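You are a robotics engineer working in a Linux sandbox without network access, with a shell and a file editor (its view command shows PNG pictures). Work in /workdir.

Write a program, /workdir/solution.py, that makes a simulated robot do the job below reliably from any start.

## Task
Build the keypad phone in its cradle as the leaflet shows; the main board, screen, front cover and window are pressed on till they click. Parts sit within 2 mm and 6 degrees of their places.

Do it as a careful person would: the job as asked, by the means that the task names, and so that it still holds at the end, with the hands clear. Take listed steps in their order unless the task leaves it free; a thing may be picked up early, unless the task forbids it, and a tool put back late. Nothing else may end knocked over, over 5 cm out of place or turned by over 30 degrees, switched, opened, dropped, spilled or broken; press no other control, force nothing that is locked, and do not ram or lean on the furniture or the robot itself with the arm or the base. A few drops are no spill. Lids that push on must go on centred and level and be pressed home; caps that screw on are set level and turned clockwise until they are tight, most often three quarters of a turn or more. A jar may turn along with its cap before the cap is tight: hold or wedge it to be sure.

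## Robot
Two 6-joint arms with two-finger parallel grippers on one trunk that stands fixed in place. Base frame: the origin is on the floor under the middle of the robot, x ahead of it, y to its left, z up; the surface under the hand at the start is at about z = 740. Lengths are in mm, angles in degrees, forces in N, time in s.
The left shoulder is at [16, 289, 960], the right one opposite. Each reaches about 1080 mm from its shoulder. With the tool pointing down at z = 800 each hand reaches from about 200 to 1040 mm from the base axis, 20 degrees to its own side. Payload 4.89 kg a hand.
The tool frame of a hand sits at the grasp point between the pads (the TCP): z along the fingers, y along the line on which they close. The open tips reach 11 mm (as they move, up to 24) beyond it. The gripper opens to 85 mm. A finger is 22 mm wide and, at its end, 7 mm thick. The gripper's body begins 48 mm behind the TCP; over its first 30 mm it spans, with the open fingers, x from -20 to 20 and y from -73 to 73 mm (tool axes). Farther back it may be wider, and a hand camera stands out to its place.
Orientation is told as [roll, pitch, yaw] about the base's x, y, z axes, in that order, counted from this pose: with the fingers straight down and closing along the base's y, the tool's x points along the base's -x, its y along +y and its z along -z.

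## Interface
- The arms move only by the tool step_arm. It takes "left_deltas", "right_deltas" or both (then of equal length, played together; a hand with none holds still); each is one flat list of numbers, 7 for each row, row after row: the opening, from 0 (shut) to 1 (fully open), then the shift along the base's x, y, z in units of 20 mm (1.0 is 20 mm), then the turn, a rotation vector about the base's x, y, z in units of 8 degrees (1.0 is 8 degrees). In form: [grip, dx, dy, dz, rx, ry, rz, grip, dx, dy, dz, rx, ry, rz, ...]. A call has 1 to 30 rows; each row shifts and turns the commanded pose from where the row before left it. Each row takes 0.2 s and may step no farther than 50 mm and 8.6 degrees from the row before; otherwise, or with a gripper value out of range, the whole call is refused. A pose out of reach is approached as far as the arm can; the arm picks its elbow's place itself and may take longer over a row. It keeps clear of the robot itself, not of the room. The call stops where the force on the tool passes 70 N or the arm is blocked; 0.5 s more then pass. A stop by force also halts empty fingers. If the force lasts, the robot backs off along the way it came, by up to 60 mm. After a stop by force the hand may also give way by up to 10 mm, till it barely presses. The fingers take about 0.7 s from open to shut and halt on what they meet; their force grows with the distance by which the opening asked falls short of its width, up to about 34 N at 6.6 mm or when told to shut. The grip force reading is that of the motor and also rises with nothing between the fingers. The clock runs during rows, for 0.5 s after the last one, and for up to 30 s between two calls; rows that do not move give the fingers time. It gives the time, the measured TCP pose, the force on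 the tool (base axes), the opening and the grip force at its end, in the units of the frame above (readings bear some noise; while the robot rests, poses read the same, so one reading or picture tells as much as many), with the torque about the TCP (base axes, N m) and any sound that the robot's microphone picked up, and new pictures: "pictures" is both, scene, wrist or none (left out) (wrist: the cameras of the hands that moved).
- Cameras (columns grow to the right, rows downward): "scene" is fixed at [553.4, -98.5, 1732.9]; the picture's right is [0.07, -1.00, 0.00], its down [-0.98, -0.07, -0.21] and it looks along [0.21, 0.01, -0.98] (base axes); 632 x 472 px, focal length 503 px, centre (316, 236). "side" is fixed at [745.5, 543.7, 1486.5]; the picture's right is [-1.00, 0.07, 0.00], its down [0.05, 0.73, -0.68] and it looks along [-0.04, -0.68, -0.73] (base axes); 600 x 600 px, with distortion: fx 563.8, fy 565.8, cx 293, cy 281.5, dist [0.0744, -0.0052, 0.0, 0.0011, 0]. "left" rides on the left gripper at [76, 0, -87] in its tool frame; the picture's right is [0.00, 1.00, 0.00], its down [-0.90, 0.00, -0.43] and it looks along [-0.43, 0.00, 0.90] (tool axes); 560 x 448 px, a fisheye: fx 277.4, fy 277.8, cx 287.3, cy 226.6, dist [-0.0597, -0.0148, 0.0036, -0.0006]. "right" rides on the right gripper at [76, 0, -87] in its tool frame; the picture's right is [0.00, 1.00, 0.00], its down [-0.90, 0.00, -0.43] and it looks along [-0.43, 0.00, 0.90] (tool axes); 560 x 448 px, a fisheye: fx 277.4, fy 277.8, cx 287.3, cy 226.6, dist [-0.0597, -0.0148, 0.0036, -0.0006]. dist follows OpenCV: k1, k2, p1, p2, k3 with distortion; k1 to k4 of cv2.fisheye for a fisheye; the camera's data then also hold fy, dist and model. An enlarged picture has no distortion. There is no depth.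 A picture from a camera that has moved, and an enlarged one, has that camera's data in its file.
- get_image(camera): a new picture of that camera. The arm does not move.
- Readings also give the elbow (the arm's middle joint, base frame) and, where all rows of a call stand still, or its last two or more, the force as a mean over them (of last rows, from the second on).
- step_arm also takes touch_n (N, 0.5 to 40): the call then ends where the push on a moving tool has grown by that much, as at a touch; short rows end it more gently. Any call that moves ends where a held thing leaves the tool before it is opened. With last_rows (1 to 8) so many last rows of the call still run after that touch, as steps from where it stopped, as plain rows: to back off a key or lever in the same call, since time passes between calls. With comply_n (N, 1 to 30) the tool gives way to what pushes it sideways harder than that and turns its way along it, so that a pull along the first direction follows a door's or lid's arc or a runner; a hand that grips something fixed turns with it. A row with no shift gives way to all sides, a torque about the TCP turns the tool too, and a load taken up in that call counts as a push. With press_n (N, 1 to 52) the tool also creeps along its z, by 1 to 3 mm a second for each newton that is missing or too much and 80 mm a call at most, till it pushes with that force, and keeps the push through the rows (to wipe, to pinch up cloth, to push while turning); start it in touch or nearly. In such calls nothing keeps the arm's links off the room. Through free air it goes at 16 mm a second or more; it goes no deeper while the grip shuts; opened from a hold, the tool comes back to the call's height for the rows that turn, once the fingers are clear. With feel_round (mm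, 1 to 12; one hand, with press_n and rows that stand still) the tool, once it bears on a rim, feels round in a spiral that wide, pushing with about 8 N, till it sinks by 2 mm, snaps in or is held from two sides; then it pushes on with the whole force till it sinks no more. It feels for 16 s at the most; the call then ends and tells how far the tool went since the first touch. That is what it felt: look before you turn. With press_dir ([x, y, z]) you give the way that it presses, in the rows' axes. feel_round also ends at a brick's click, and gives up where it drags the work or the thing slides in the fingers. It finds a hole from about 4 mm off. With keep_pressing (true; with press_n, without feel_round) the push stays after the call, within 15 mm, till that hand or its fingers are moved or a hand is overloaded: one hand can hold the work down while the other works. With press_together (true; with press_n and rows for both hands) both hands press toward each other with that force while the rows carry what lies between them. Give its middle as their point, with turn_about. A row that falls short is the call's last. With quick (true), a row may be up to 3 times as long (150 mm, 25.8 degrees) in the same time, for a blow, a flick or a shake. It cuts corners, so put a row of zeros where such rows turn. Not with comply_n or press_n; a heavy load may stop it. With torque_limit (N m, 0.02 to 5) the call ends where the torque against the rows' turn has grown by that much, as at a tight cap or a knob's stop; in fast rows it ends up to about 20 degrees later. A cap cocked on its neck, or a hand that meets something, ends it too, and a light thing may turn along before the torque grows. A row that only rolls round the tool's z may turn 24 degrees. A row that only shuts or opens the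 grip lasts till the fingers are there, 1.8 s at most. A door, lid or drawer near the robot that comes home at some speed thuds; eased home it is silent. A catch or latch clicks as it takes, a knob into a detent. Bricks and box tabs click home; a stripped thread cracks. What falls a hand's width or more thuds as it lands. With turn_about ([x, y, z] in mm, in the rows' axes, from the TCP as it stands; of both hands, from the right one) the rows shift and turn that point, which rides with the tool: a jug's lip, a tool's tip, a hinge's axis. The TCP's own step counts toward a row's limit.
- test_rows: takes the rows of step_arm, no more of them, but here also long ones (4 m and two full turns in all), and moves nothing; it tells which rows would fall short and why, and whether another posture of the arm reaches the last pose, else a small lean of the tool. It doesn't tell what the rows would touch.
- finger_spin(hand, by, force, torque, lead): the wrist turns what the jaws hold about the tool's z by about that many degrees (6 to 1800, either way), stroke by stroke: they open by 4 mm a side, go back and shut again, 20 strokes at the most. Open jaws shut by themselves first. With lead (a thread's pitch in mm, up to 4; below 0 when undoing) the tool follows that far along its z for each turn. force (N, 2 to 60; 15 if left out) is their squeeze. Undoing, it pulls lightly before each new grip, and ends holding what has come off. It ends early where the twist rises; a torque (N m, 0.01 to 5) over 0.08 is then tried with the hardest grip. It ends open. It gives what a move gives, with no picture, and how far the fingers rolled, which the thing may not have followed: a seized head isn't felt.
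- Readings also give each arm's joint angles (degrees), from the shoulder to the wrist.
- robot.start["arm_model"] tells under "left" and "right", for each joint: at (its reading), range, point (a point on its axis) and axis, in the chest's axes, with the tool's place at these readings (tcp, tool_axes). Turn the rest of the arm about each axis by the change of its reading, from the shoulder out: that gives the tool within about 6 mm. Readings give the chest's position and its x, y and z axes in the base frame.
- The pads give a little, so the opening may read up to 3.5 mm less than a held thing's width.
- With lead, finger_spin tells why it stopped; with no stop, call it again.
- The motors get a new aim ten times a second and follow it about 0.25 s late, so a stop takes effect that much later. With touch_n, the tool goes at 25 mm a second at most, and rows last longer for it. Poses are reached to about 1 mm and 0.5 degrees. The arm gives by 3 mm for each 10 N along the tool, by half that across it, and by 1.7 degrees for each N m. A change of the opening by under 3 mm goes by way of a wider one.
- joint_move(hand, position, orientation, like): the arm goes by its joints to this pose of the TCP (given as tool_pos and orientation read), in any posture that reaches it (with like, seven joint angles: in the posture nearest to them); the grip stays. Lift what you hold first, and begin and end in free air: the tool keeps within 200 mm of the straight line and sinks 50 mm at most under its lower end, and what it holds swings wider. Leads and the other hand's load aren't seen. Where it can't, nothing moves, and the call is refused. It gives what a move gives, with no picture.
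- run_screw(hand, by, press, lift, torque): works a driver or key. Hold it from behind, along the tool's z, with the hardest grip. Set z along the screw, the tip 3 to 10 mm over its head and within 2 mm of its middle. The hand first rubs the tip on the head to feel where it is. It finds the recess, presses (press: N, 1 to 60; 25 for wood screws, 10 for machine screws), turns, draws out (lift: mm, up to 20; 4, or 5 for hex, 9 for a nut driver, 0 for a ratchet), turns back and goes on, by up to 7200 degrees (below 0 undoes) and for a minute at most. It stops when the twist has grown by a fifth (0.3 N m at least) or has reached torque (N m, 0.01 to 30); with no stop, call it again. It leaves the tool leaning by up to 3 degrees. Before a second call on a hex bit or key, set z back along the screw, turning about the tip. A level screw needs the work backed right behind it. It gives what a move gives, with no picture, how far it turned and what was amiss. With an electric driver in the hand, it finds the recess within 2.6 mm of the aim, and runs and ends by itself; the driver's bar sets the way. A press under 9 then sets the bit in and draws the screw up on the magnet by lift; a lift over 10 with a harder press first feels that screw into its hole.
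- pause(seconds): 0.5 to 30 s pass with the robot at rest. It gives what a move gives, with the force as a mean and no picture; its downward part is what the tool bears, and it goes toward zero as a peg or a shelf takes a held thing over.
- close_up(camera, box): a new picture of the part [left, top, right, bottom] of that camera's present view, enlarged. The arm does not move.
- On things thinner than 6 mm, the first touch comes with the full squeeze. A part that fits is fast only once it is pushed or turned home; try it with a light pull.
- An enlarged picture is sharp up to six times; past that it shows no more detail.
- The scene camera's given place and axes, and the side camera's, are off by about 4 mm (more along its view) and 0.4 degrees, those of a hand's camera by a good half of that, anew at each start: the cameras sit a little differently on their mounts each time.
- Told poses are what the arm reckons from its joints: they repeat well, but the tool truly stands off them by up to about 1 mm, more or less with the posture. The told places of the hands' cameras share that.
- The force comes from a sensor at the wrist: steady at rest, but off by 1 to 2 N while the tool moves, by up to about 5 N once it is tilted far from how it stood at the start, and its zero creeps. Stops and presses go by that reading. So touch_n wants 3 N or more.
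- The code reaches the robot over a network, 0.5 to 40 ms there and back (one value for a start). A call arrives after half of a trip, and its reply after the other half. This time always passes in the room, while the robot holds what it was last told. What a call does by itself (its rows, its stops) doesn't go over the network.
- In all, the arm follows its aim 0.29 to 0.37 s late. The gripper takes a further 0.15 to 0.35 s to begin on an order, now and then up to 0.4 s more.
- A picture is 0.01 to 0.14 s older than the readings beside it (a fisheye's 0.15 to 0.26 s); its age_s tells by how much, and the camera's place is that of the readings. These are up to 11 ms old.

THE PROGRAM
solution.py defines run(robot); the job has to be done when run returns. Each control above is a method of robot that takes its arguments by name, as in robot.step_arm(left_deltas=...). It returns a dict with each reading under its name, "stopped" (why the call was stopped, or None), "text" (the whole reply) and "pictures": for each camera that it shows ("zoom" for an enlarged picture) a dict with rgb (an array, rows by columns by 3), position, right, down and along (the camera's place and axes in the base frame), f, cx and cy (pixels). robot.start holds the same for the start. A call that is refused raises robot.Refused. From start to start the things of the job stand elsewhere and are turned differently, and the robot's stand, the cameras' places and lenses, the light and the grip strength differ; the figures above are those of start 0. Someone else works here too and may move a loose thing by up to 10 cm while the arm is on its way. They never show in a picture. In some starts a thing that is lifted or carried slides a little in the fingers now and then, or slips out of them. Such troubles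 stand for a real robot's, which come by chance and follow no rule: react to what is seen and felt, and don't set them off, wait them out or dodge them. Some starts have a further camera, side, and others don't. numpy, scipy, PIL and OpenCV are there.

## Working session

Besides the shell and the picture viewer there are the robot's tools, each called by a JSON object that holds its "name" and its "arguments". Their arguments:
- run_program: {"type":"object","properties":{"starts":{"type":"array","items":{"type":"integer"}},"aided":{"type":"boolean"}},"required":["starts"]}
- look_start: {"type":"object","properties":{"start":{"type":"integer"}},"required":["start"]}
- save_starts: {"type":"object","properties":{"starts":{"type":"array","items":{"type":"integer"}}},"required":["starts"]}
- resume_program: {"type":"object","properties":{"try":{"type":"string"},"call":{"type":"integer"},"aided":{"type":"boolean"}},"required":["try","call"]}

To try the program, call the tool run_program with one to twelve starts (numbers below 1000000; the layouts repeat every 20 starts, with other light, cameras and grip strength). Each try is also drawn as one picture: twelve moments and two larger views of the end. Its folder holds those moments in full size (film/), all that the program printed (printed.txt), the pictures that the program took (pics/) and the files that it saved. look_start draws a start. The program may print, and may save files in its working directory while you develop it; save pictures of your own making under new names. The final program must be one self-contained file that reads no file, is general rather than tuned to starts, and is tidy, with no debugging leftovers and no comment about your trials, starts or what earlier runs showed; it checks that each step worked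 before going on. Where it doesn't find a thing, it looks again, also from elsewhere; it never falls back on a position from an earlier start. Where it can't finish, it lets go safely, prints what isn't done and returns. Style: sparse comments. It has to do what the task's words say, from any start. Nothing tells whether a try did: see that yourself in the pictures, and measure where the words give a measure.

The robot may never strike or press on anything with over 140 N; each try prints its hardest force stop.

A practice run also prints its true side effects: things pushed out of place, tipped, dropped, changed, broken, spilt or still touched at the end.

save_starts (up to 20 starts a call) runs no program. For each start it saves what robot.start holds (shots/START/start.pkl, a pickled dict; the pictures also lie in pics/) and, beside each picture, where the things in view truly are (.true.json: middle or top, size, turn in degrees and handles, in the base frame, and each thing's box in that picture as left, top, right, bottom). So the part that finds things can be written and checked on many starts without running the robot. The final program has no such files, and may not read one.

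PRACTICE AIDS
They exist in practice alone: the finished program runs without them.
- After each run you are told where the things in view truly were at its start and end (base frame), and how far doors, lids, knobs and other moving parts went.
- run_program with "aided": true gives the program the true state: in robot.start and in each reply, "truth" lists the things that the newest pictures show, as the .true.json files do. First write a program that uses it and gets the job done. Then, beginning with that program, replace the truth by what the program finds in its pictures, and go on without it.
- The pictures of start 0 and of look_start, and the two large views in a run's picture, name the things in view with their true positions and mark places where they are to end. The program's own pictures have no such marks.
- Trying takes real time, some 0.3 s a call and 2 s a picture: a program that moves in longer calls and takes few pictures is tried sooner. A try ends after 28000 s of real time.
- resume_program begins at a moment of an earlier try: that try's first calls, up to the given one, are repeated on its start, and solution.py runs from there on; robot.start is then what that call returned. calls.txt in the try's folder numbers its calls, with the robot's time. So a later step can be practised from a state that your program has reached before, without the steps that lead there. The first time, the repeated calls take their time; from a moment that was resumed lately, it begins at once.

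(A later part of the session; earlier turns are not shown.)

```bash
cd /workdir; cat parts/c_vision.py
```

```text
# ---------------------------------------------------------------- vision

LUMA = np.array([0.21, 0.72, 0.07], np.float32)


class View:
    """An enlarged picture of a hand camera, placed by the hand's pose and the camera's mount."""

    def __init__(self, picture, hand, width, mount):
        self.image = cv2.GaussianBlur(picture['rgb'].astype(np.float32), (0, 0), 0.8)
        self.focal = picture['f']
        self.centre = np.array([picture['cx'], picture['cy']])
        self.hand = hand
        u, _, v = np.linalg.svd([picture['right'], picture['down'], picture['along']])
        self.axes_in_hand = u @ v @ hand[:3, :3]
        self.set_mount(mount)
        slope = np.linalg.norm(self.image[::3, 1:] - self.image[::3, :-1], axis=2)
        self.noise = max(0.5, float(np.median(slope)))
        tip, gap = tip_length(width), width / 2
        self.boxes = [(hand, (-22, -75, 44), (22, 75, 90))]
        for side in (hand, hand @ frame(yaw=180)):
            self.boxes += [(side, (-12, gap - 0.5, -tip - 0.5), (12, gap + 11, 18)),
                           (side, (-20, gap + 2, 10), (20, 75, 44))]

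    def set_mount(self, mount):
        self.eye = apply(self.hand, CAMERA + mount[:3])
        self.axes = self.axes_in_hand @ (self.hand @ frame(0, 0, 0, *mount[3:]))[:3, :3].T

    def project(self, points):
        v = (points - self.eye) @ self.axes.T
        return self.centre + self.focal * v[..., :2] / np.maximum(v[..., 2:], 1.0)

    def pixel_size(self, point):
        return np.linalg.norm(point - self.eye) / self.focal

    def sample(self, pixels, image=None):
        pixels = pixels.astype(np.float32)
        return cv2.remap(self.image if image is None else image, pixels[..., 0], pixels[..., 1],
                         cv2.INTER_LINEAR, borderMode=cv2.BORDER_REPLICATE)

    def shows(self, points, boxes=(), margin=3):
        """Which points lie in the picture, with neither the fingers nor these boxes before them."""
        pixels = self.project(points)
        free = ((pixels > margin) & (pixels < np.array(self.image.shape[1::-1]) - margin)).all(1)
        for pose, low, high in (*self.boxes, *boxes):
            inverse = np.linalg.inv(pose)
            eye = apply(inverse, self.eye)
            ray = apply(inverse, points) - eye + 1e-9
            a, b = (low - eye) / ray, (high - eye) / ray
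            enter, leave = np.minimum(a, b).max(1), np.maximum(a, b).min(1)
            free &= (enter > leave) | (enter > 1) | (leave < 0)
        return free


def facing_edges(view, edges, pose):
    points = apply(pose, edges[:, :3])
    normals = edges[:, 3:5] @ pose[:3, :2].T
    sight = view.eye - points
    towards = (normals * sight).sum(1) / np.linalg.norm(sight, axis=1)
    keep = (edges[:, 5] == 0) | (edges[:, 5] * towards > np.where(edges[:, 5] > 0, 0.08, 0.0))
    return edges[keep], points[keep], normals[keep]


def match_edges(view, edges, pose, reach, boxes=()):
    """For each visible model point, the nearest strong edge across it within reach (mm)."""
    edges, points, normals = facing_edges(view, edges, pose)
    size = view.pixel_size(pose[:3, 3])
    span = max(2.0, reach / size)
    keep = view.shows(points, boxes, span + 4)
    if not keep.any():
        return np.zeros((0, 3)), np.zeros((0, 2)), np.zeros((0, 2)), np.zeros(0)
    edges, points, normals = edges[keep], points[keep], normals[keep]
    pixels = view.project(points)
    along = view.project(points + 0.1 * np.cross(pose[:3, 2], normals)) - pixels
    along /= np.linalg.norm(along, axis=1)[:, None]
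    across = np.c_[-along[:, 1], along[:, 0]]
    steps = np.arange(-np.ceil(span) - 1, np.ceil(span) + 1.1, 0.5)
    line = pixels[:, None] + steps[None, :, None] * across[:, None]
    profile = sum(view.sample(line + k * along[:, None]) for k in (-1.5, 0, 1.5)) / 3
    change = profile[:, 2:] - profile[:, :-2]
    slope = np.linalg.norm(change, axis=2)
    slope[edges[:, 6:7] * (change @ LUMA) > 0] = 0
    before, here, after, steps = slope[:, :-2], slope[:, 1:-1], slope[:, 2:], steps[2:-2]
    merit = np.sqrt(here) * np.exp(-1.4 * (steps / span) ** 2)
    merit *= (here > before) & (here >= after) & (here > 1.0 + 1.5 * view.noise)
    at = np.arange(len(points)), merit.argmax(1)
    bend = np.minimum(before[at] - 2 * here[at] + after[at], -1e-6)
    offset = steps[at[1]] + 0.25 * np.clip((before[at] - after[at]) / bend, -1, 1)
    found = merit[at] > 0
    misses = np.where(found, offset * size, np.inf)
    return edges[found, :3], (pixels + offset[:, None] * across)[found], across[found] * size, misses


def edge_errors(view, match, pose):
    model, pixels, across, _ = match
    return ((view.project(apply(pose, model)) - pixels) * across).sum(1)


def improve(errors, x, sigma, scale):
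    """Robust Gauss-Newton steps on errors(x), with a prior about zero of spread sigma."""
    for _ in range(3):
        r = errors(x)
        jacobian = np.stack([(errors(x + 1e-3 * e) - r) / 1e-3 for e in np.eye(len(x))], 1)
        weighted = jacobian.T / (1 + (r / scale) ** 2) / 0.25 ** 2
        x = x - np.linalg.solve(weighted @ jacobian + np.diag(sigma ** -2.0), weighted @ r + x / sigma ** 2)
    return x


def fit(view, edges, guess, sigma, reach=1.5, boxes=()):
    """The pose at which the edges lie on the picture's, and the share of them that do."""
    size = view.pixel_size(guess[:3, 3])
    x, sigma = np.zeros(6), np.array(sigma, float)
    least = max(0.3, 2 * size)
    for r in (*np.geomspace(max(reach, least), least, 4), least):
        match = match_edges(view, edges, guess @ frame(*x), r, boxes)
        x = improve(lambda x: edge_errors(view, match, guess @ frame(*x)), x, sigma, r / 4)
    pose = guess @ frame(*x)
    return pose, agreement(view, edges, pose, boxes)


def agreement(view, edges, pose, boxes=()):
    size = view.pixel_size(pose[:3, 3])
    misses = match_edges(view, edges, pose, max(0.4, 2 * size), boxes)[3]
    return np.sum(np.abs(misses) < max(0.2, size)) / max(len(misses), 15)


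def search(view, edges, middle, radius, yaws, cell, count=4):
    """Level poses within radius of middle (a pose's origin) at which the edges match best."""
    top = middle[2] + np.median(edges[:, 2])
    border = int(np.linalg.norm(edges[:, :2], axis=1).max() / cell + 8 / cell + 2)
    inner = 2 * int(radius / cell) + 1
    axis = (np.arange(inner + 2 * border) - inner // 2 - border) * cell
    grid = np.stack(np.broadcast_arrays(middle[0] + axis[None], middle[1] + axis[:, None], top), -1)
    blur = 0.4 * cell / view.pixel_size(middle)
    flat = view.sample(view.project(grid), cv2.GaussianBlur(view.image, (0, 0), max(blur, 0.3)))
    slopes = cv2.Sobel(flat, -1, 1, 0) / 8 + 1j * cv2.Sobel(flat, -1, 0, 1) / 8
    energy = (np.abs(slopes) ** 2).sum(2) + (3.0 + 2 * view.noise) ** 2
    unsigned = (slopes ** 2).sum(2) / energy
    signed = slopes @ LUMA * np.sqrt(3 / energy)
    signed *= np.abs(unsigned) / (np.abs(signed) + 0.1)
    turns = np.exp(-2j * np.pi * np.arange(24) / 24)
    maps = [[cv2.GaussianBlur(field.real.astype(np.float32), (0, 0), 0.7) for field in fields]
            for fields in ((unsigned * t ** 2 for t in turns), (-signed * t for t in turns))]
    best, best_yaw = np.full((inner, inner), -1, np.float32), np.zeros((inner, inner))
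    for yaw in yaws:
        seen, points, normals = facing_edges(view, edges, frame(*middle, yaw))
        points = view.eye + (points - view.eye) * (top - view.eye[2]) / (points[:, 2:] - view.eye[2])
        cells = np.clip(np.round((points - middle)[:, :2] / cell).astype(int) + border, 0, 2 * border)
        bins = np.round(np.arctan2(normals[:, 1], normals[:, 0]) * 12 / np.pi + 12 * (seen[:, 6] < 0))
        score = np.zeros_like(best)
        for (u, v), k, contrast in zip(cells, bins.astype(int) % 24, seen[:, 6]):
            score += maps[int(contrast != 0)][k][v:v + inner, u:u + inner]
        score /= len(cells)
        best_yaw[score > best] = yaw
        best = np.maximum(best, score)
    poses = []
    for _ in range(count):
        v, u = np.unravel_index(best.argmax(), best.shape)
        if best[v, u] > 0.15:
            poses.append(frame(*grid[v + border, u + border, :2], middle[2], best_yaw[v, u]))
        cv2.circle(best, (int(u), int(v)), 5, -1, -1)
    return poses


COLOURS = {  # ranges of hue, saturation and value
    'red': (-20, 15, 0.22, 1, 0.2, 2), 'orange': (14, 38, 0.22, 1, 0.3, 2), 'yellow': (34, 85, 0.12, 1, 0.35, 2),
    'gold': (25, 85, 0.12, 1, 0.1, 2), 'tan': (28, 65, 0.12, 0.7, 0.3, 2), 'green': (95, 195, 0.14, 1, 0.12, 2),
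    'blue': (200, 255, 0.12, 1, 0.1, 2), 'grey': (-60, 300, 0, 0.25, 0.45, 2), 'dull': (-60, 300, 0, 0.22, 0, 2),
    'black': (-60, 300, 0, 0.6, 0, 0.52), 'coal': (-60, 300, 0, 0.3, 0, 0.45)}


def coloured(view, points, names):
    hsv = cv2.cvtColor(view.sample(view.project(points)[None]) / 255, cv2.COLOR_RGB2HSV)[0]
    hsv[:, 0] = wrap(hsv[:, 0] - 120) + 120
    ranges = np.array([COLOURS[name] for name in names])
    return ((hsv >= ranges[:, ::2]) & (hsv <= ranges[:, 1::2])).all(1)


def crispness(view, edges, pose, boxes=()):
    """How clearly the picture has edges along the model's, from 0 to 1."""
    edges, points, normals = facing_edges(view, edges, pose)
    step = max(0.15, view.pixel_size(pose[:3, 3]))
    seen = view.shows(points, boxes)
    across, along = (np.diff(view.sample(view.project(np.stack([points - step * d, points + step * d]))), axis=0)[0]
                     for d in (normals, np.cross(pose[:3, 2], normals)))
    across[edges[:, 6] * (across @ LUMA) > 0] = 0
    across, along = (across ** 2).sum(1), (along ** 2).sum(1)
    return ((across - along) / (across + along + (5 + 4 * view.noise) ** 2))[seen].sum() / max(seen.sum(), len(seen) / 3)


def likeness(view, part, pose):
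    points = apply(pose, [patch[:3] for patch in part.colours])
    right = coloured(view, points, [patch[3] for patch in part.colours])[view.shows(points)]
    shape = max(0.0, crispness(view, part.outline, pose)) * agreement(view, part.outline, pose)
    return np.sqrt(shape) * (right.mean() ** 1.5 if len(right) else 0.0)


def on_bench(view, part, pose):
    """The share of bare mat or kit board round a part; the leaflet's drawings have little."""
    ring = apply(pose, rect(0, 0, -4, part.size[0] + 16, part.size[1] + 16, step=6)[:, :3])
    return np.mean(coloured(view, ring, ['green']) | coloured(view, ring, ['dull']))


def spot(view, part, guess, radius, turn=180.0, height=None, taken=None, lean=False):
    """Likeness and pose of the best match within radius and turn of the guess.

    With taken, the places of other things, it must lie on the bench apart from those. With lean it may lie aslant.
    """
    cell = max(1.1 * view.pixel_size(guess[:3, 3]), min(part.radius / 35, radius / 8), radius / 150)
    turn = min(turn, part.period / 2)
    yaws = yaw_of(guess) + np.linspace(-turn, turn, 2 * int(np.radians(turn) * part.radius / cell / 1.2) + 1)
    sigma = (3, 3, height or part.radius / 40, part.turning, 0.01, 0.01)
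    poses = search(view, part.outline, guess[:3, 3], radius, yaws, cell, 2 if taken is None else 6)
    if turn > 90:
        poses += [pose @ frame(yaw=180) for pose in poses]
    best = 0.0, guess
    for pose in poses:
        if any(other.covers(place, pose[:3, 3]) for other, place in (taken or {}).items()):
            continue
        pose = fit(view, part.outline, pose, sigma, 2 * cell)[0]
        score = likeness(view, part, pose)
        if lean and not part.small and score < 0.8:
            aslant = fit(view, part.edges, pose, (3, 3, 5, 3, 8, 8), 3.0)[0]
            score, pose = max((score, pose), (likeness(view, part, aslant) - 0.1, aslant), key=first)
        if taken is not None:
            score *= min(1.0, on_bench(view, part, pose) + 0.35)
        if score > best[0]:
            best = score, pose
    return best


def pin_down(view, part, guess, radius, turn, height, lean=False):
    """A coarse search, then a fine one that tells neighbouring edges apart."""
    coarse = spot(view, part, guess, radius, turn, height, lean=lean)
    guess = frame(*coarse[1][:2, 3], guess[2, 3], yaw_of(coarse[1]))
    return max(coarse, spot(view, part, guess, 3.5, 3, height, lean=lean), key=first)


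def changes(before, after, pose):
    """Level poses at the largest patches about the cradle in which two views from one place differ."""
    cell = 0.5
    xs, ys = np.meshgrid(np.arange(-82, 82, cell), np.arange(-42, 42, cell))
    grid = apply(pose, np.stack([xs, ys, 0 * xs], -1))
    old, new = (cv2.blur(view.sample(view.project(grid)), (3, 3)) for view in (before, after))
    changed = np.linalg.norm(new - old, axis=2) > 10 + 0.1 * np.linalg.norm(old, axis=2)
    changed = cv2.morphologyEx(changed.astype(np.uint8), cv2.MORPH_OPEN, np.ones((5, 5), np.uint8))
    count, labels = cv2.connectedComponents(changed)
    patches = sorted((grid[labels == label] for label in range(1, count)), key=len, reverse=True)
    return [frame(*patch.mean(0), yaw_of(pose)) for patch in patches[:3]]


def recognise(view, part, finder):
    """Likeness, pose and form of the best match that the finder gives: upright, or else tumbled."""
    score, pose = finder(part)
    if not part.tumbled or score > 0.6 and crispness(view, part.mark, pose) > 0.55:
        return score, pose, part
    return max([(0.8 * score, pose, part)] + [(*finder(form), form) for form in part.tumbled], key=first)
```

```bash
cd /workdir; cat parts/d_arm.py
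```

```text
# ---------------------------------------------------------------- the arms

class Trouble(Exception):
    """A step did not work; it may be tried again."""


CRUISE = 806.0  # TCP height at which the fingers clear all that lies on the bench
CARRY = 774.0   # height of the underside of a part that is carried


def numbers(pose):
    roll, pitch, yaw = Rotation.from_matrix(pose[:3, :3]).as_euler('xyz', degrees=True)
    return np.array([*pose[:3, 3], yaw, pitch, roll])


class Arm:
    """Aims and readings are x, y, z, yaw, pitch and roll of the TCP."""

    def __init__(self, robot, name):
        self.robot, self.name = robot, name
        self.shoulder = np.array(robot.start['arm_model'][name]['point'][0][:2]) + robot.start['chest position'][:2]
        self.lens = robot.start['pictures'][name]
        self.mount = np.zeros(6)
        self.cradle = None  # as this arm reckons it
        self.parked = False
        self.opening = 85.0
        self.held = None    # the pose of the part in the hand
        self.sounds = ''
        self.read(robot.start)
        self.aim = self.measured.copy()

    def read(self, reply):
        self.reply = reply
        self.measured = np.r_[reply[self.name + '_tool_pos'], reply[self.name + '_orientation'][::-1]]
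        self.pose = frame(*self.measured)
        self.width = reply[self.name + '_grip_width']
        self.force = np.array(reply[self.name + '_force'])
        self.sounds += str(reply.get('heard', '')).replace('click', 'snap')

    @property
    def tip_height(self):
        return self.measured[2] - tip_length(self.width)

    @property
    def gripping(self):
        return self.opening > 0 and self.width > self.opening + 1.5 and self.reply[self.name + '_grasp_force'] > 2.5

    def spare_reach(self, point):
        span = 100 + np.sqrt(817.0 ** 2 - (max(point[2], CRUISE) - 718) ** 2)
        return np.hypot(span, 127) - np.linalg.norm(point[:2] - self.shoulder)

    def strain(self, pose):
        """Grows as the hand turns far round, or leans away from the shoulder."""
        inward, yaw = self.shoulder - pose[:2, 3], abs(yaw_of(pose))
        return yaw // 125 * 10 + yaw / 200 - 5 * pose[:2, 2] @ inward / np.linalg.norm(inward)

    def within_reach(self, pose, margin=15):
        pose = pose.copy()
        inward = self.shoulder - pose[:2, 3]
        pose[:2, 3] += inward / np.linalg.norm(inward) * max(0, margin - self.spare_reach(pose[:3, 3]))
        return pose

    def play(self, aims, **options):
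        """Runs one row for each aim; returns why it stopped, if it did."""
        self.parked = False
        for start in range(0, len(aims), 30):
            rows = []
            for aim in aims[start:start + 30]:
                step = np.round(aim - self.aim, 1)
                turn = frame(*self.aim + step)[:3, :3] @ frame(*self.aim)[:3, :3].T
                rows += [np.clip((self.opening + 0.4) / 85, 0, 1) if self.opening else 0, *step[:3] / 20,
                         *Rotation.from_matrix(turn).as_rotvec(degrees=True) / 8]
                self.aim = self.aim + step
            self.read(self.robot.step_arm(**{self.name + '_deltas': [float(v) for v in rows]}, **options))
            trace(self, len(rows) // 7, options)  #DEV
            if self.reply['stopped']:
                return self.reply['stopped']
        return None

    def wait(self, rows=2, **options):
        return self.play([self.aim] * rows, **options)

    def follow(self, aims):
        stop = self.play([*aims, aims[-1], aims[-1]])
        if not stop and np.abs(self.measured - self.aim).max() > 1.2:
            stop = self.wait(3)
        miss = self.measured - self.aim
        if stop or np.abs(miss).max() > 3.0:
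            self.aim = self.measured.copy()
            raise Trouble((stop or f'the {self.name} arm fell short').split(';')[0])
        self.aim = self.aim + np.where(np.abs(miss) > 0.9, 0.7, 0.12) * miss

    def move(self, *poses, step=45.0):
        aims = [self.aim]
        for goal in map(numbers, poses):
            leg = goal - aims[-1]
            count = int(max(np.linalg.norm(leg[:3]) / step, np.abs(leg[3:]).sum() / 8.2)) + 1
            aims += list(np.linspace(aims[-1], goal, count + 1)[1:])
        self.follow(aims[1:])

    def travel(self, pose, opening=None):
        """Goes up, across and down; the fingers open or shut on the way."""
        height, step = (CRUISE, 45.0) if self.held is None else (CARRY - pose[2, :3] @ self.held[:3, 3], 28.0)
        self.opening = self.opening if opening is None else opening
        self.move(*(raised(p, max(0.0, height - p[2, 3])) for p in (frame(*self.aim), pose)), pose, step=step)

    def settle(self, pose, tolerance):
        """The arm stops anywhere in its dead band, so it comes at the pose anew until it is close."""
        goal, tolerance = numbers(pose), np.array(tolerance, float)
        for attempt in range(25):
            off = np.abs(self.measured - goal) > tolerance * 1.04 ** attempt
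            if not off.any():
                break
            sign = (-1) ** attempt
            away = goal + off * (2.4 + attempt * 0.37 % 1.2) * np.array([sign, sign, 1, sign / 2, sign / 2, sign / 2])
            self.follow([away, *np.linspace(away, goal, 4)])

    def lower(self, depth, force=3.0, step=1.0):
        """Goes down by depth at most; tells whether it met something."""
        aims = np.linspace(self.aim, self.aim - [0, 0, depth, 0, 0, 0], int(depth / step) + 2)[1:]
        stop = self.play([*aims, aims[-1]], touch_n=force)
        if stop:
            self.aim[2] = self.measured[2]
        return bool(stop)

    def rise(self, height):
        self.move(raised(frame(*self.aim), height), step=6.0)

    def back_off(self, height=8.0):
        """Rises from a push, under which the arm has given way from its aim by an unknown amount."""
        top = self.aim + [0, 0, height + 0.3 * max(self.force[2], 0), 0, 0, 0]
        self.play([*np.linspace(self.aim, top, 4)[1:], top, top])
        self.aim = self.measured.copy()

    def set_opening(self, opening):
        self.opening = opening
        self.wait(3)

    def park(self):
        if not self.parked:
            self.travel(frame(self.shoulder[0] + 370, self.shoulder[1] * 1.12, TABLE + 240), 85.0)
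            self.parked = True

    def look(self, points):
        """An enlarged picture that takes in these points."""
        down = np.array([0.9025, 0, 0.4306])
        v = apply(np.linalg.inv(self.pose), points) - CAMERA - self.mount[:3]
        v = v @ np.array([(0, 1, 0), down, np.cross((0, 1, 0), down)]).T
        off_axis = np.linalg.norm(v[:, :2], axis=1) + 1e-9
        angle = np.arctan2(off_axis, v[:, 2])
        bent = angle * np.polyval([*self.lens['dist'][::-1], 1], angle ** 2)
        pixels = self.lens['f'] * v[:, :2] * (bent / off_axis)[:, None] + (self.lens['cx'], self.lens['cy'])
        limits = np.array(self.lens['rgb'].shape[1::-1])
        half = np.clip(np.ptp(pixels, axis=0) / 2 + 3, 40, limits / 2)
        middle = np.clip((pixels.min(0) + pixels.max(0)) / 2, half, limits - half)
        box = [int(v) for v in (*(middle - half), *(middle + half))]
        picture = self.robot.close_up(camera=self.name, box=box)['pictures']['zoom']
        keep(picture, self, box)  #DEV
        return View(picture, self.pose, self.width, self.mount)


def around(point, radius):
    return point + radius * disc(0, 0, 0, 1, 12)[:, :3]


#DEV{
SHOTS = []
TAG = ['']
CALLS = [0]


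def log(*a):
    with open('log.txt', 'a') as f:
        print(*a, file=f)


def keep(picture, arm, box):
    CALLS[0] += 1
    m = {k: v for k, v in picture.items() if k != 'rgb'}
    m.update(png=cv2.imencode('.png', picture['rgb'])[1], hand=arm.pose, w=arm.width, mount=arm.mount.copy(), arm=arm.name, tag=TAG[0], box=box)
    SHOTS.append(m)
    log(f'    [picture {len(SHOTS) - 1} {TAG[0]} box {box} f {picture["f"]}]')


def trace(arm, rows, options):
    CALLS[0] += 1
    r = arm.reply
    extra = {k: v for k, v in r.items() if k not in ('text', 'pictures', 'stopped', 't') and not k.startswith(('left', 'right', 'chest', 'truth', 'stopped'))}
    log(f'      #{CALLS[0]} {arm.name[0]} t={r["t"]:.1f} n={rows} at', np.round(arm.measured, 1), 'err', np.round(arm.measured - arm.aim, 1), 'F', arm.force, f'o={arm.opening:.1f} w={arm.width} g={r[arm.name + "_grasp_force"]}', options or '', (r['stopped'] or '')[:110], extra or '')
    if r.get('heard'): log('  HEARD', r['heard'], CALLS[0])


STATES = {}


def state(job, part):
    STATES[part.name] = dict(call=CALLS[0], places={k.name: v.copy() for k, v in job.places.items()}, phone=job.phone.copy(), kit=job.kit, homes={k.name: v for k, v in job.homes.items()},
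        arm=job.arms.index(job.arm), arms=[{k: (v.copy() if isinstance(v, np.ndarray) else v) for k, v in vars(a).items() if k not in ('robot', 'reply', 'lens')} for a in job.arms],
        lens=[{k: a.lens[k] for k in ('f', 'cx', 'cy', 'dist')} for a in job.arms])


def dump():
    pickle.dump(STATES, open('states.pkl', 'wb'))
    pickle.dump(SHOTS, open('shots.pkl', 'wb'))


np.set_printoptions(suppress=True, linewidth=250, precision=2)
#DEV}
```

```bash
cd /workdir; sed -n 1,300p parts/e_job.py
```

```text
# ---------------------------------------------------------------- the job

FOUND = 0.45  # the least likeness at which a thing counts as seen
SURE = 0.75   # the likeness at which a search ends
NEAR = 7.0    # a part that lies this near to its seat is slid there, not picked up again


class Grip(NamedTuple):
    turn: float   # of the fingers on the part
    shift: float  # along the pads, from the part's middle to theirs
    width: float
    tips: float   # height of the fingertips over the part's underside
    lean: float = 0  # leaning pads pinch a thin part with their corners

    @property
    def pose(self):
        return frame(yaw=self.turn) @ frame(self.shift)

    @property
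    def kind(self):
        return self.turn, self.shift, self.lean


def usual_grip(part):
    return Grip(part.turn, part.shift, *part.grip)


class Job:
    def __init__(self, robot):
        self.arms = [Arm(robot, 'left'), Arm(robot, 'right')]
        self.arm = self.arms[0]  # the one at work; the other is parked
        self.places = {}         # where each thing was last seen
        self.homes = {}          # where each part lay at first, mostly on a stand
        self.kit = None          # the middle of the board that holds the small parts
        self.built = []
        self.phone = np.eye(4)   # it has some play in the cradle
        self.before = None       # a view of the phone without the present part
        self.tried = []          # what has failed on that part as it lies

    def is_fast(self, part):
        """A new part needs a snap of its own, and so does each catch that was heard to pop open."""
        snaps = sum(arm.sounds.count('snap') - arm.sounds.count('pop') for arm in self.arms)
        return part.clicks and snaps >= (0 if part in self.built else 1)

    def use(self, arm):
        for other in self.arms:
            if other is not arm:
                other.park()
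        self.arm = arm

    def nearest_arm(self, point):
        return max(self.arms, key=lambda arm: arm.spare_reach(point))

    def seat_of(self, part):
        return self.phone @ part.place

    # ------------------------------------------------------------ finding things

    def overlook(self, place, radius):
        self.use(self.nearest_arm(place[:3, 3]))
        self.arm.travel(self.arm.within_reach(frame(*place[:3, 3] + (-40, 0, 1.5 * radius))), 85.0)
        return self.arm.look(around(place[:3, 3], radius))

    def others(self, part):
        return {other: place for other, place in self.places.items() if other != part and other not in self.built}

    def sight(self, view, part, tile, radius, **options):
        """Likeness and pose of the part on the bench, whichever way up it lies."""
        stands = {other: home for other, home in self.homes.items() if other != part and other.small}
        options['taken'] = self.others(part) | stands
        return recognise(view, part, lambda form: spot(view, form, tile, radius, **options))[:2]

    def survey(self, parts, xs, ys):
        TAG[0] = 'survey'  #DEV
        tiles = [frame(x, y, TABLE + 7, -90) for y in ys for x in xs]
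        views = [self.overlook(tile, 190) for tile in tiles]
        missing = []
        for part in parts:
            matches = [self.sight(view, part, tile, 125) for view, tile in zip(views, tiles)]
            score, pose = max(matches, key=first)
            log('  seen', part.name, np.sort([m[0] for m in matches])[::-1][:4], numbers(pose)[:4])  #DEV
            if score > FOUND:
                self.places[part] = pose
            else:
                missing.append(part)
        return missing

    def find(self, parts):
        missing = self.survey(parts, (580, 800), (330, 110, -110, -330))
        if missing:
            missing = self.survey(missing, (470, 690, 890), (440, 220, 0.1, -220, -440))
        if missing:
            raise Trouble(f'the {missing[0].name} is not to be seen')

    def seek_on_phone(self, part):
        """Small parts resemble much of the phone, so they count only where its picture has changed."""
        cradle = self.places[CRADLE]
        view, middle = self.overlook(cradle, 100), raised(cradle, part.place[2, 3] + 1)
        tiles, radius = (changes(self.before, view, middle), 6) if part.small else ([middle], 85)
        log('  changes', [tile[:3, 3] for tile in tiles])  #DEV
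        return [recognise(view, part, lambda form: spot(view, form, tile, radius, height=4, lean=True))[:2]
                for tile in tiles]

    def seek(self, part):
        """Looks for a part about its last place, then all over the bench."""
        TAG[0] = 'seek ' + part.name  #DEV
        last = self.places[part]
        matches = [(0.0, last)]
        if part is not CRADLE and CRADLE.covers(self.places[CRADLE], last[:3, 3], 70):
            matches += self.seek_on_phone(part)
        for x, y in ((0, 0), (0, 1), (0, -1), (-1, 0), (1, 0), (1, 1), (-1, 1), (-1, -1), (1, -1)):
            if max(map(first, matches)) > SURE:
                break
            tile = frame(last[0, 3] + 90 * x, last[1, 3] + 110 * y, TABLE + 8, yaw_of(last))
            view = self.overlook(tile, 100)
            matches.append(self.sight(view, part, tile, 100 - part.radius / 2, height=3, lean=True))
        score, pose = max(matches, key=first)
        log('  seek', part.name, round(score, 2), numbers(pose), len(matches))  #DEV
        if score < FOUND:
            self.find([part])
        else:
            self.places[part] = pose

    def locate(self, part, yaw):
        """A close look at a part; gives the view and the form in which it shows."""
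        TAG[0] = 'locate ' + part.name  #DEV
        arm, last = self.arm, level(self.places[part])
        arm.travel(arm.within_reach(frame(*last[:2, 3], CRUISE, yaw) @ frame(40)), 0.0 if part.small else 60.0)
        view = arm.look(part.surround(last, 12))
        reach, matches = (8, 180) if part.tumbled else (12, 12), []
        for height in (0, 7, -7):
            matches.append(recognise(view, part, lambda form: pin_down(
                view, form, raised(last, height), *reach, 4.0, lean=part is not CRADLE)))
            if matches[-1][0] > 0.8:
                break
        score, pose, form = max(matches, key=first)
        log('  locate', part.name, round(score, 2), numbers(pose), 'moved', numbers(between(last, pose))[:4], '' if form is part else form.size)  #DEV
        if score < FOUND:
            self.seek(part)
            if score < FOUND / 2 or form.apart(pose, self.places[part]) > min(8, part.radius / 3):
                raise Trouble(f'the {part.name} was not where it had been')
            self.use(arm)
        turn = yaw_of(between(last, pose))
        self.places[part] = pose @ frame(yaw=wrap(turn, form.period) - turn)
        return view, form

    def feel(self, tips):
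        """How much higher than this pose the shut fingers touch."""
        goal = tips @ frame(z=tip_length(0))
        self.arm.travel(raised(goal, 11), 0.0)
        if not self.arm.lower(24):
            raise Trouble('the fingers felt nothing')
        return self.arm.measured[2] - goal[2, 3]

    def size_up(self, part):
        """Finds a part's place by sight and its height by touch; gives the form in which it lies."""
        yaw = yaw_of(self.hold_for(part, usual_grip(part)))
        view, form = self.locate(part, yaw_of(self.places[part]) + yaw)
        pose = self.places[part]
        if form.small and form.grip[0] < 0.6 * max(form.size[:2]):  # a narrow part rests steadier under crossed tips
            yaw = form.turn + 90 + 180 * (abs(wrap(yaw_of(pose) + form.turn + 90)) > 90)
        excess = self.feel(pose @ frame(*form.feel, yaw))
        self.arm.rise(8)
        if pose[2, 3] + excess < TABLE - 1.8:
            raise Trouble(f'the {part.name} was not under the fingers')
        ray = pose[:3, 3] - view.eye
        self.places[part], share = fit(view, form.edges, frame(*ray * excess / ray[2]) @ pose, form.flat)
        log('  felt', round(excess, 2), 'pose', numbers(self.places[part]), round(share, 2))  #DEV
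        return form

    def calibrate(self, arm):
        """Finds how the hand's camera sits, from a touch on the cradle and from views round it."""
        views, matches = [], []
        for yaw in (-90, 90, 0):
            self.use(arm)
            self.locate(CRADLE, yaw)
            arm.move(arm.within_reach(frame(*self.places[CRADLE][:2, 3], CRUISE - 10, yaw) @ frame(15)))
            views.append(arm.look(CRADLE.surround(self.places[CRADLE], 2)))
            pose, share = fit(views[-1], CRADLE.edges, self.places[CRADLE], (3, 3, 3, 3, 1, 1))
            if share < 0.7:
                raise Trouble('the cradle does not show clearly')
            matches.append(match_edges(views[-1], CRADLE.edges, pose, 0.4))
        pose[2, 3] = TABLE + 11
        pose = level(raised(pose, self.feel(frame(*pose[:3, 3]))))

        def errors(x):
            for view in views:
                view.set_mount(x[6:])
            return np.concatenate([edge_errors(v, m, pose @ frame(*x[:6])) for v, m in zip(views, matches)])

        x = np.zeros(12)
        for scale in (4, 1, 0.25):
            x = improve(errors, x, np.array([9, 9, 0.002, 5, 0.01, 0.01, 4, 4, 4, 0.002, 0.4, 0.4]), scale)
        log('CAL', arm.name, 'mount', x[6:], 'pose', numbers(pose @ frame(*x[:6])), 'median', np.median(np.abs(errors(x))).round(3))  #DEV
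        if np.median(np.abs(errors(x))) > 0.25:
            raise Trouble('the views of the cradle do not agree')
        arm.mount = x[6:]
        arm.cradle = self.places[CRADLE] = level(pose @ frame(*x[:6]))

    def see_phone(self, part):
        """The present pose of the part's seat, from a picture of the cradle and what it holds."""
        arm, host = self.arm, part.host
        seat = arm.cradle @ self.seat_of(part)
        corners = CRADLE.surround(arm.cradle, 1)
        view = arm.look(corners[np.linalg.norm(corners - seat[:3, 3], axis=1) < 105])
        boxes = [other.box(arm.cradle @ self.seat_of(other)) for other in self.built]
        boxes.append(part.box(seat if arm.held is None else arm.pose @ arm.held, 1.2))
        cradle = fit(view, CRADLE.edges, arm.cradle, (1, 1, 0.01, 0.5, 0.02, 0.02), 2.0, boxes)[0]
        if host is not CRADLE:
            sigma, above = (0.3, 0.3, 0.002, 0.2, 0.002, 0.002), boxes[self.built.index(host) + 1:]
            pose, share = max((fit(view, host.edges, cradle @ phone @ host.place, sigma, 1.0, above)
                               for phone in (self.phone, np.eye(4))), key=itemgetter(1))
            phone = between(cradle, pose) @ np.linalg.inv(host.place)
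            log('  phone:', host.name, round(share, 2), numbers(phone)[[0, 1, 3]])  #DEV
            if share > 0.5 and np.abs(phone[:2, 3]).max() < 1.2:
                self.phone = phone
        return cradle @ self.seat_of(part), view

    def see_hold(self, part):
        """Finds the part between the fingers; tells how far it is from where it was thought to be."""
        arm = self.arm
        guess = arm.pose @ arm.held
        view = arm.look(part.surround(guess, 6))
        spread, tilt = (0.4, 1.5) if part.turn else (1.5, 0.4), 0.3 if part.small else 1.0
        sigma = (*spread, (part.radius / 70) ** 2, part.turning / 6, tilt, tilt)
        slides = [(x, 0, 0) for x in (0, -1.5, 1.5, -3, 3)]
        if part.small:
            slides += [(x, yaw, 0) for x in (-1, 1) for yaw in (-12, -6, 6, 12) if part.period > 5]
        else:
            slides += [(x, 0, pitch) for x in (-2, 0, 2) for pitch in (-4, 4)]
        pads, matches = frame(z=2 - tip_length(arm.width)), []
        for x, yaw, pitch in slides:
            slid = arm.pose @ pads @ frame(x, 0, 0, yaw, pitch) @ between(pads, arm.held)
            pose, share = fit(view, part.edges, slid, sigma, 1.0)
            matches.append((share - 0.015 * np.linalg.norm((2 * x, yaw, pitch)), share, pose))
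        _, share, pose = max(matches, key=first)
        log('  in hand', round(share, 2), numbers(between(arm.pose, pose) @ np.linalg.inv(frame(yaw=yaw_of(arm.held)))) - (*arm.held[:3, 3], 0, 0, 0), 'w', arm.width, arm.reply[arm.name + '_grasp_force'])  #DEV
        if share < 0.5:
            return 0.0
        arm.held = between(arm.pose, pose)
        return part.apart(guess, pose)

    def inspect(self, part):
        """Finds a part on or by its seat; gives the pose of the seat."""
        TAG[0] = 'inspect ' + part.name  #DEV
        arm = self.arm
        seat = arm.cradle @ self.seat_of(part)
        arm.travel(arm.within_reach(frame(*seat[:2, 3], CRUISE, self.square_yaw(part)) @ frame(50)), 85.0)
        seat, view = self.see_phone(part)
        edges = part.edges[part.edges[:, 5] == 0]
        sigma = (1, 1, 0.05, part.turning, 0.1, 0.1)
        seated = fit(view, edges, seat, sigma, 1.0)
        astray = fit(view, edges, pin_down(view, part, seat, 8, 15, 1.0)[1], sigma, 1.0)
        pose, share = astray if astray[1] > seated[1] + 0.12 else seated
        log('  INSPECT', part.name, round(share, 2), round(crispness(view, part.mark, pose), 2), numbers(between(seat, pose))[[0, 1, 3]])  #DEV
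        self.places[part] = pose
        if share < 0.45 and not self.is_fast(part):
            self.seek(part)
        if part.tumbled and crispness(view, part.mark, pose) < 0.4 and 'look' not in self.tried:
            self.tried.append('look')
            raise Trouble(f'the {part.name} does not show upright in its seat')
        return seat

    # ------------------------------------------------------------ handling

    def square_yaw(self, part):
        """The nearest yaw of the hand at which the fingers lie square to the part's seat."""
        yaws = wrap(yaw_of(self.places[CRADLE]) + part.turn + np.array([0, 180]))
        return min(yaws[np.abs(yaws) < 125], key=lambda yaw: abs(yaw - self.arm.aim[3]))

    def terrain(self, part):
        """Points on all that is known to stand about the part."""
        poses = {other: self.places[CRADLE] @ self.seat_of(other) for other in self.built} | self.others(part)
        stands = [apply(home, slab(0, 0, 0, *np.multiply(other.size[:2], 0.7))) for other, home in self.homes.items()]
        return np.concatenate([apply(pose, other.relief) for other, pose in poses.items()] + stands)

    def choose_grip(self, part):
        """The usual grip, unless something is in the way of the fingers or it has failed."""
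        usual = usual_grip(part)
        terrain = apply(np.linalg.inv(self.places[part]), self.terrain(part))
        grips = [usual]
        for turn in (0, 45, 90, 135) if part.period < 5 else (0, 90):
            length, width = part.size[1::-1] if turn == 90 else part.size[:2]
            shifts = (0, -7.5, 7.5) if length < 100 else (0, -20, 20)
            grips += [Grip(turn, shift, width, usual.tips - 0.6) for shift in shifts if width < 70]
        grips += [grip._replace(lean=32) for grip in grips if grip.shift == 0 and grip is not usual]
        floor = -0.6 if self.places[part][2, 3] < TABLE + 7 else -9.0
        options = []
        for grip in grips:
            x, y, z = apply(np.linalg.inv(grip.pose), terrain).T
            swept = (np.abs(x) < (20 if grip.lean else 11.8)) & (np.abs(np.abs(y) - grip.width / 2 - 6) < 6.2)
            z = z - 0.6 * np.maximum(np.abs(x) - 1, 0) * bool(grip.lean)
            tips = max(grip.tips, floor, z[swept].max(initial=-9) + 0.2)
            cost = max(0, tips - usual.tips) / 3 + 2 * max(0, tips - part.rim + (1.5 if grip.lean else 2.9))
            cost += 0.7 * (grip is not usual) + 0.02 * abs(grip.shift) + 0.02 * grip.lean
            options.append((cost + 1.5 * self.tried.count(grip.kind), grip._replace(tips=tips)))
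        grip = min(options, key=first)[1]
        log('  grip', grip, np.array([o[0] for o in options]))  #DEV
        self.tried.append(grip.kind)
        return grip
```

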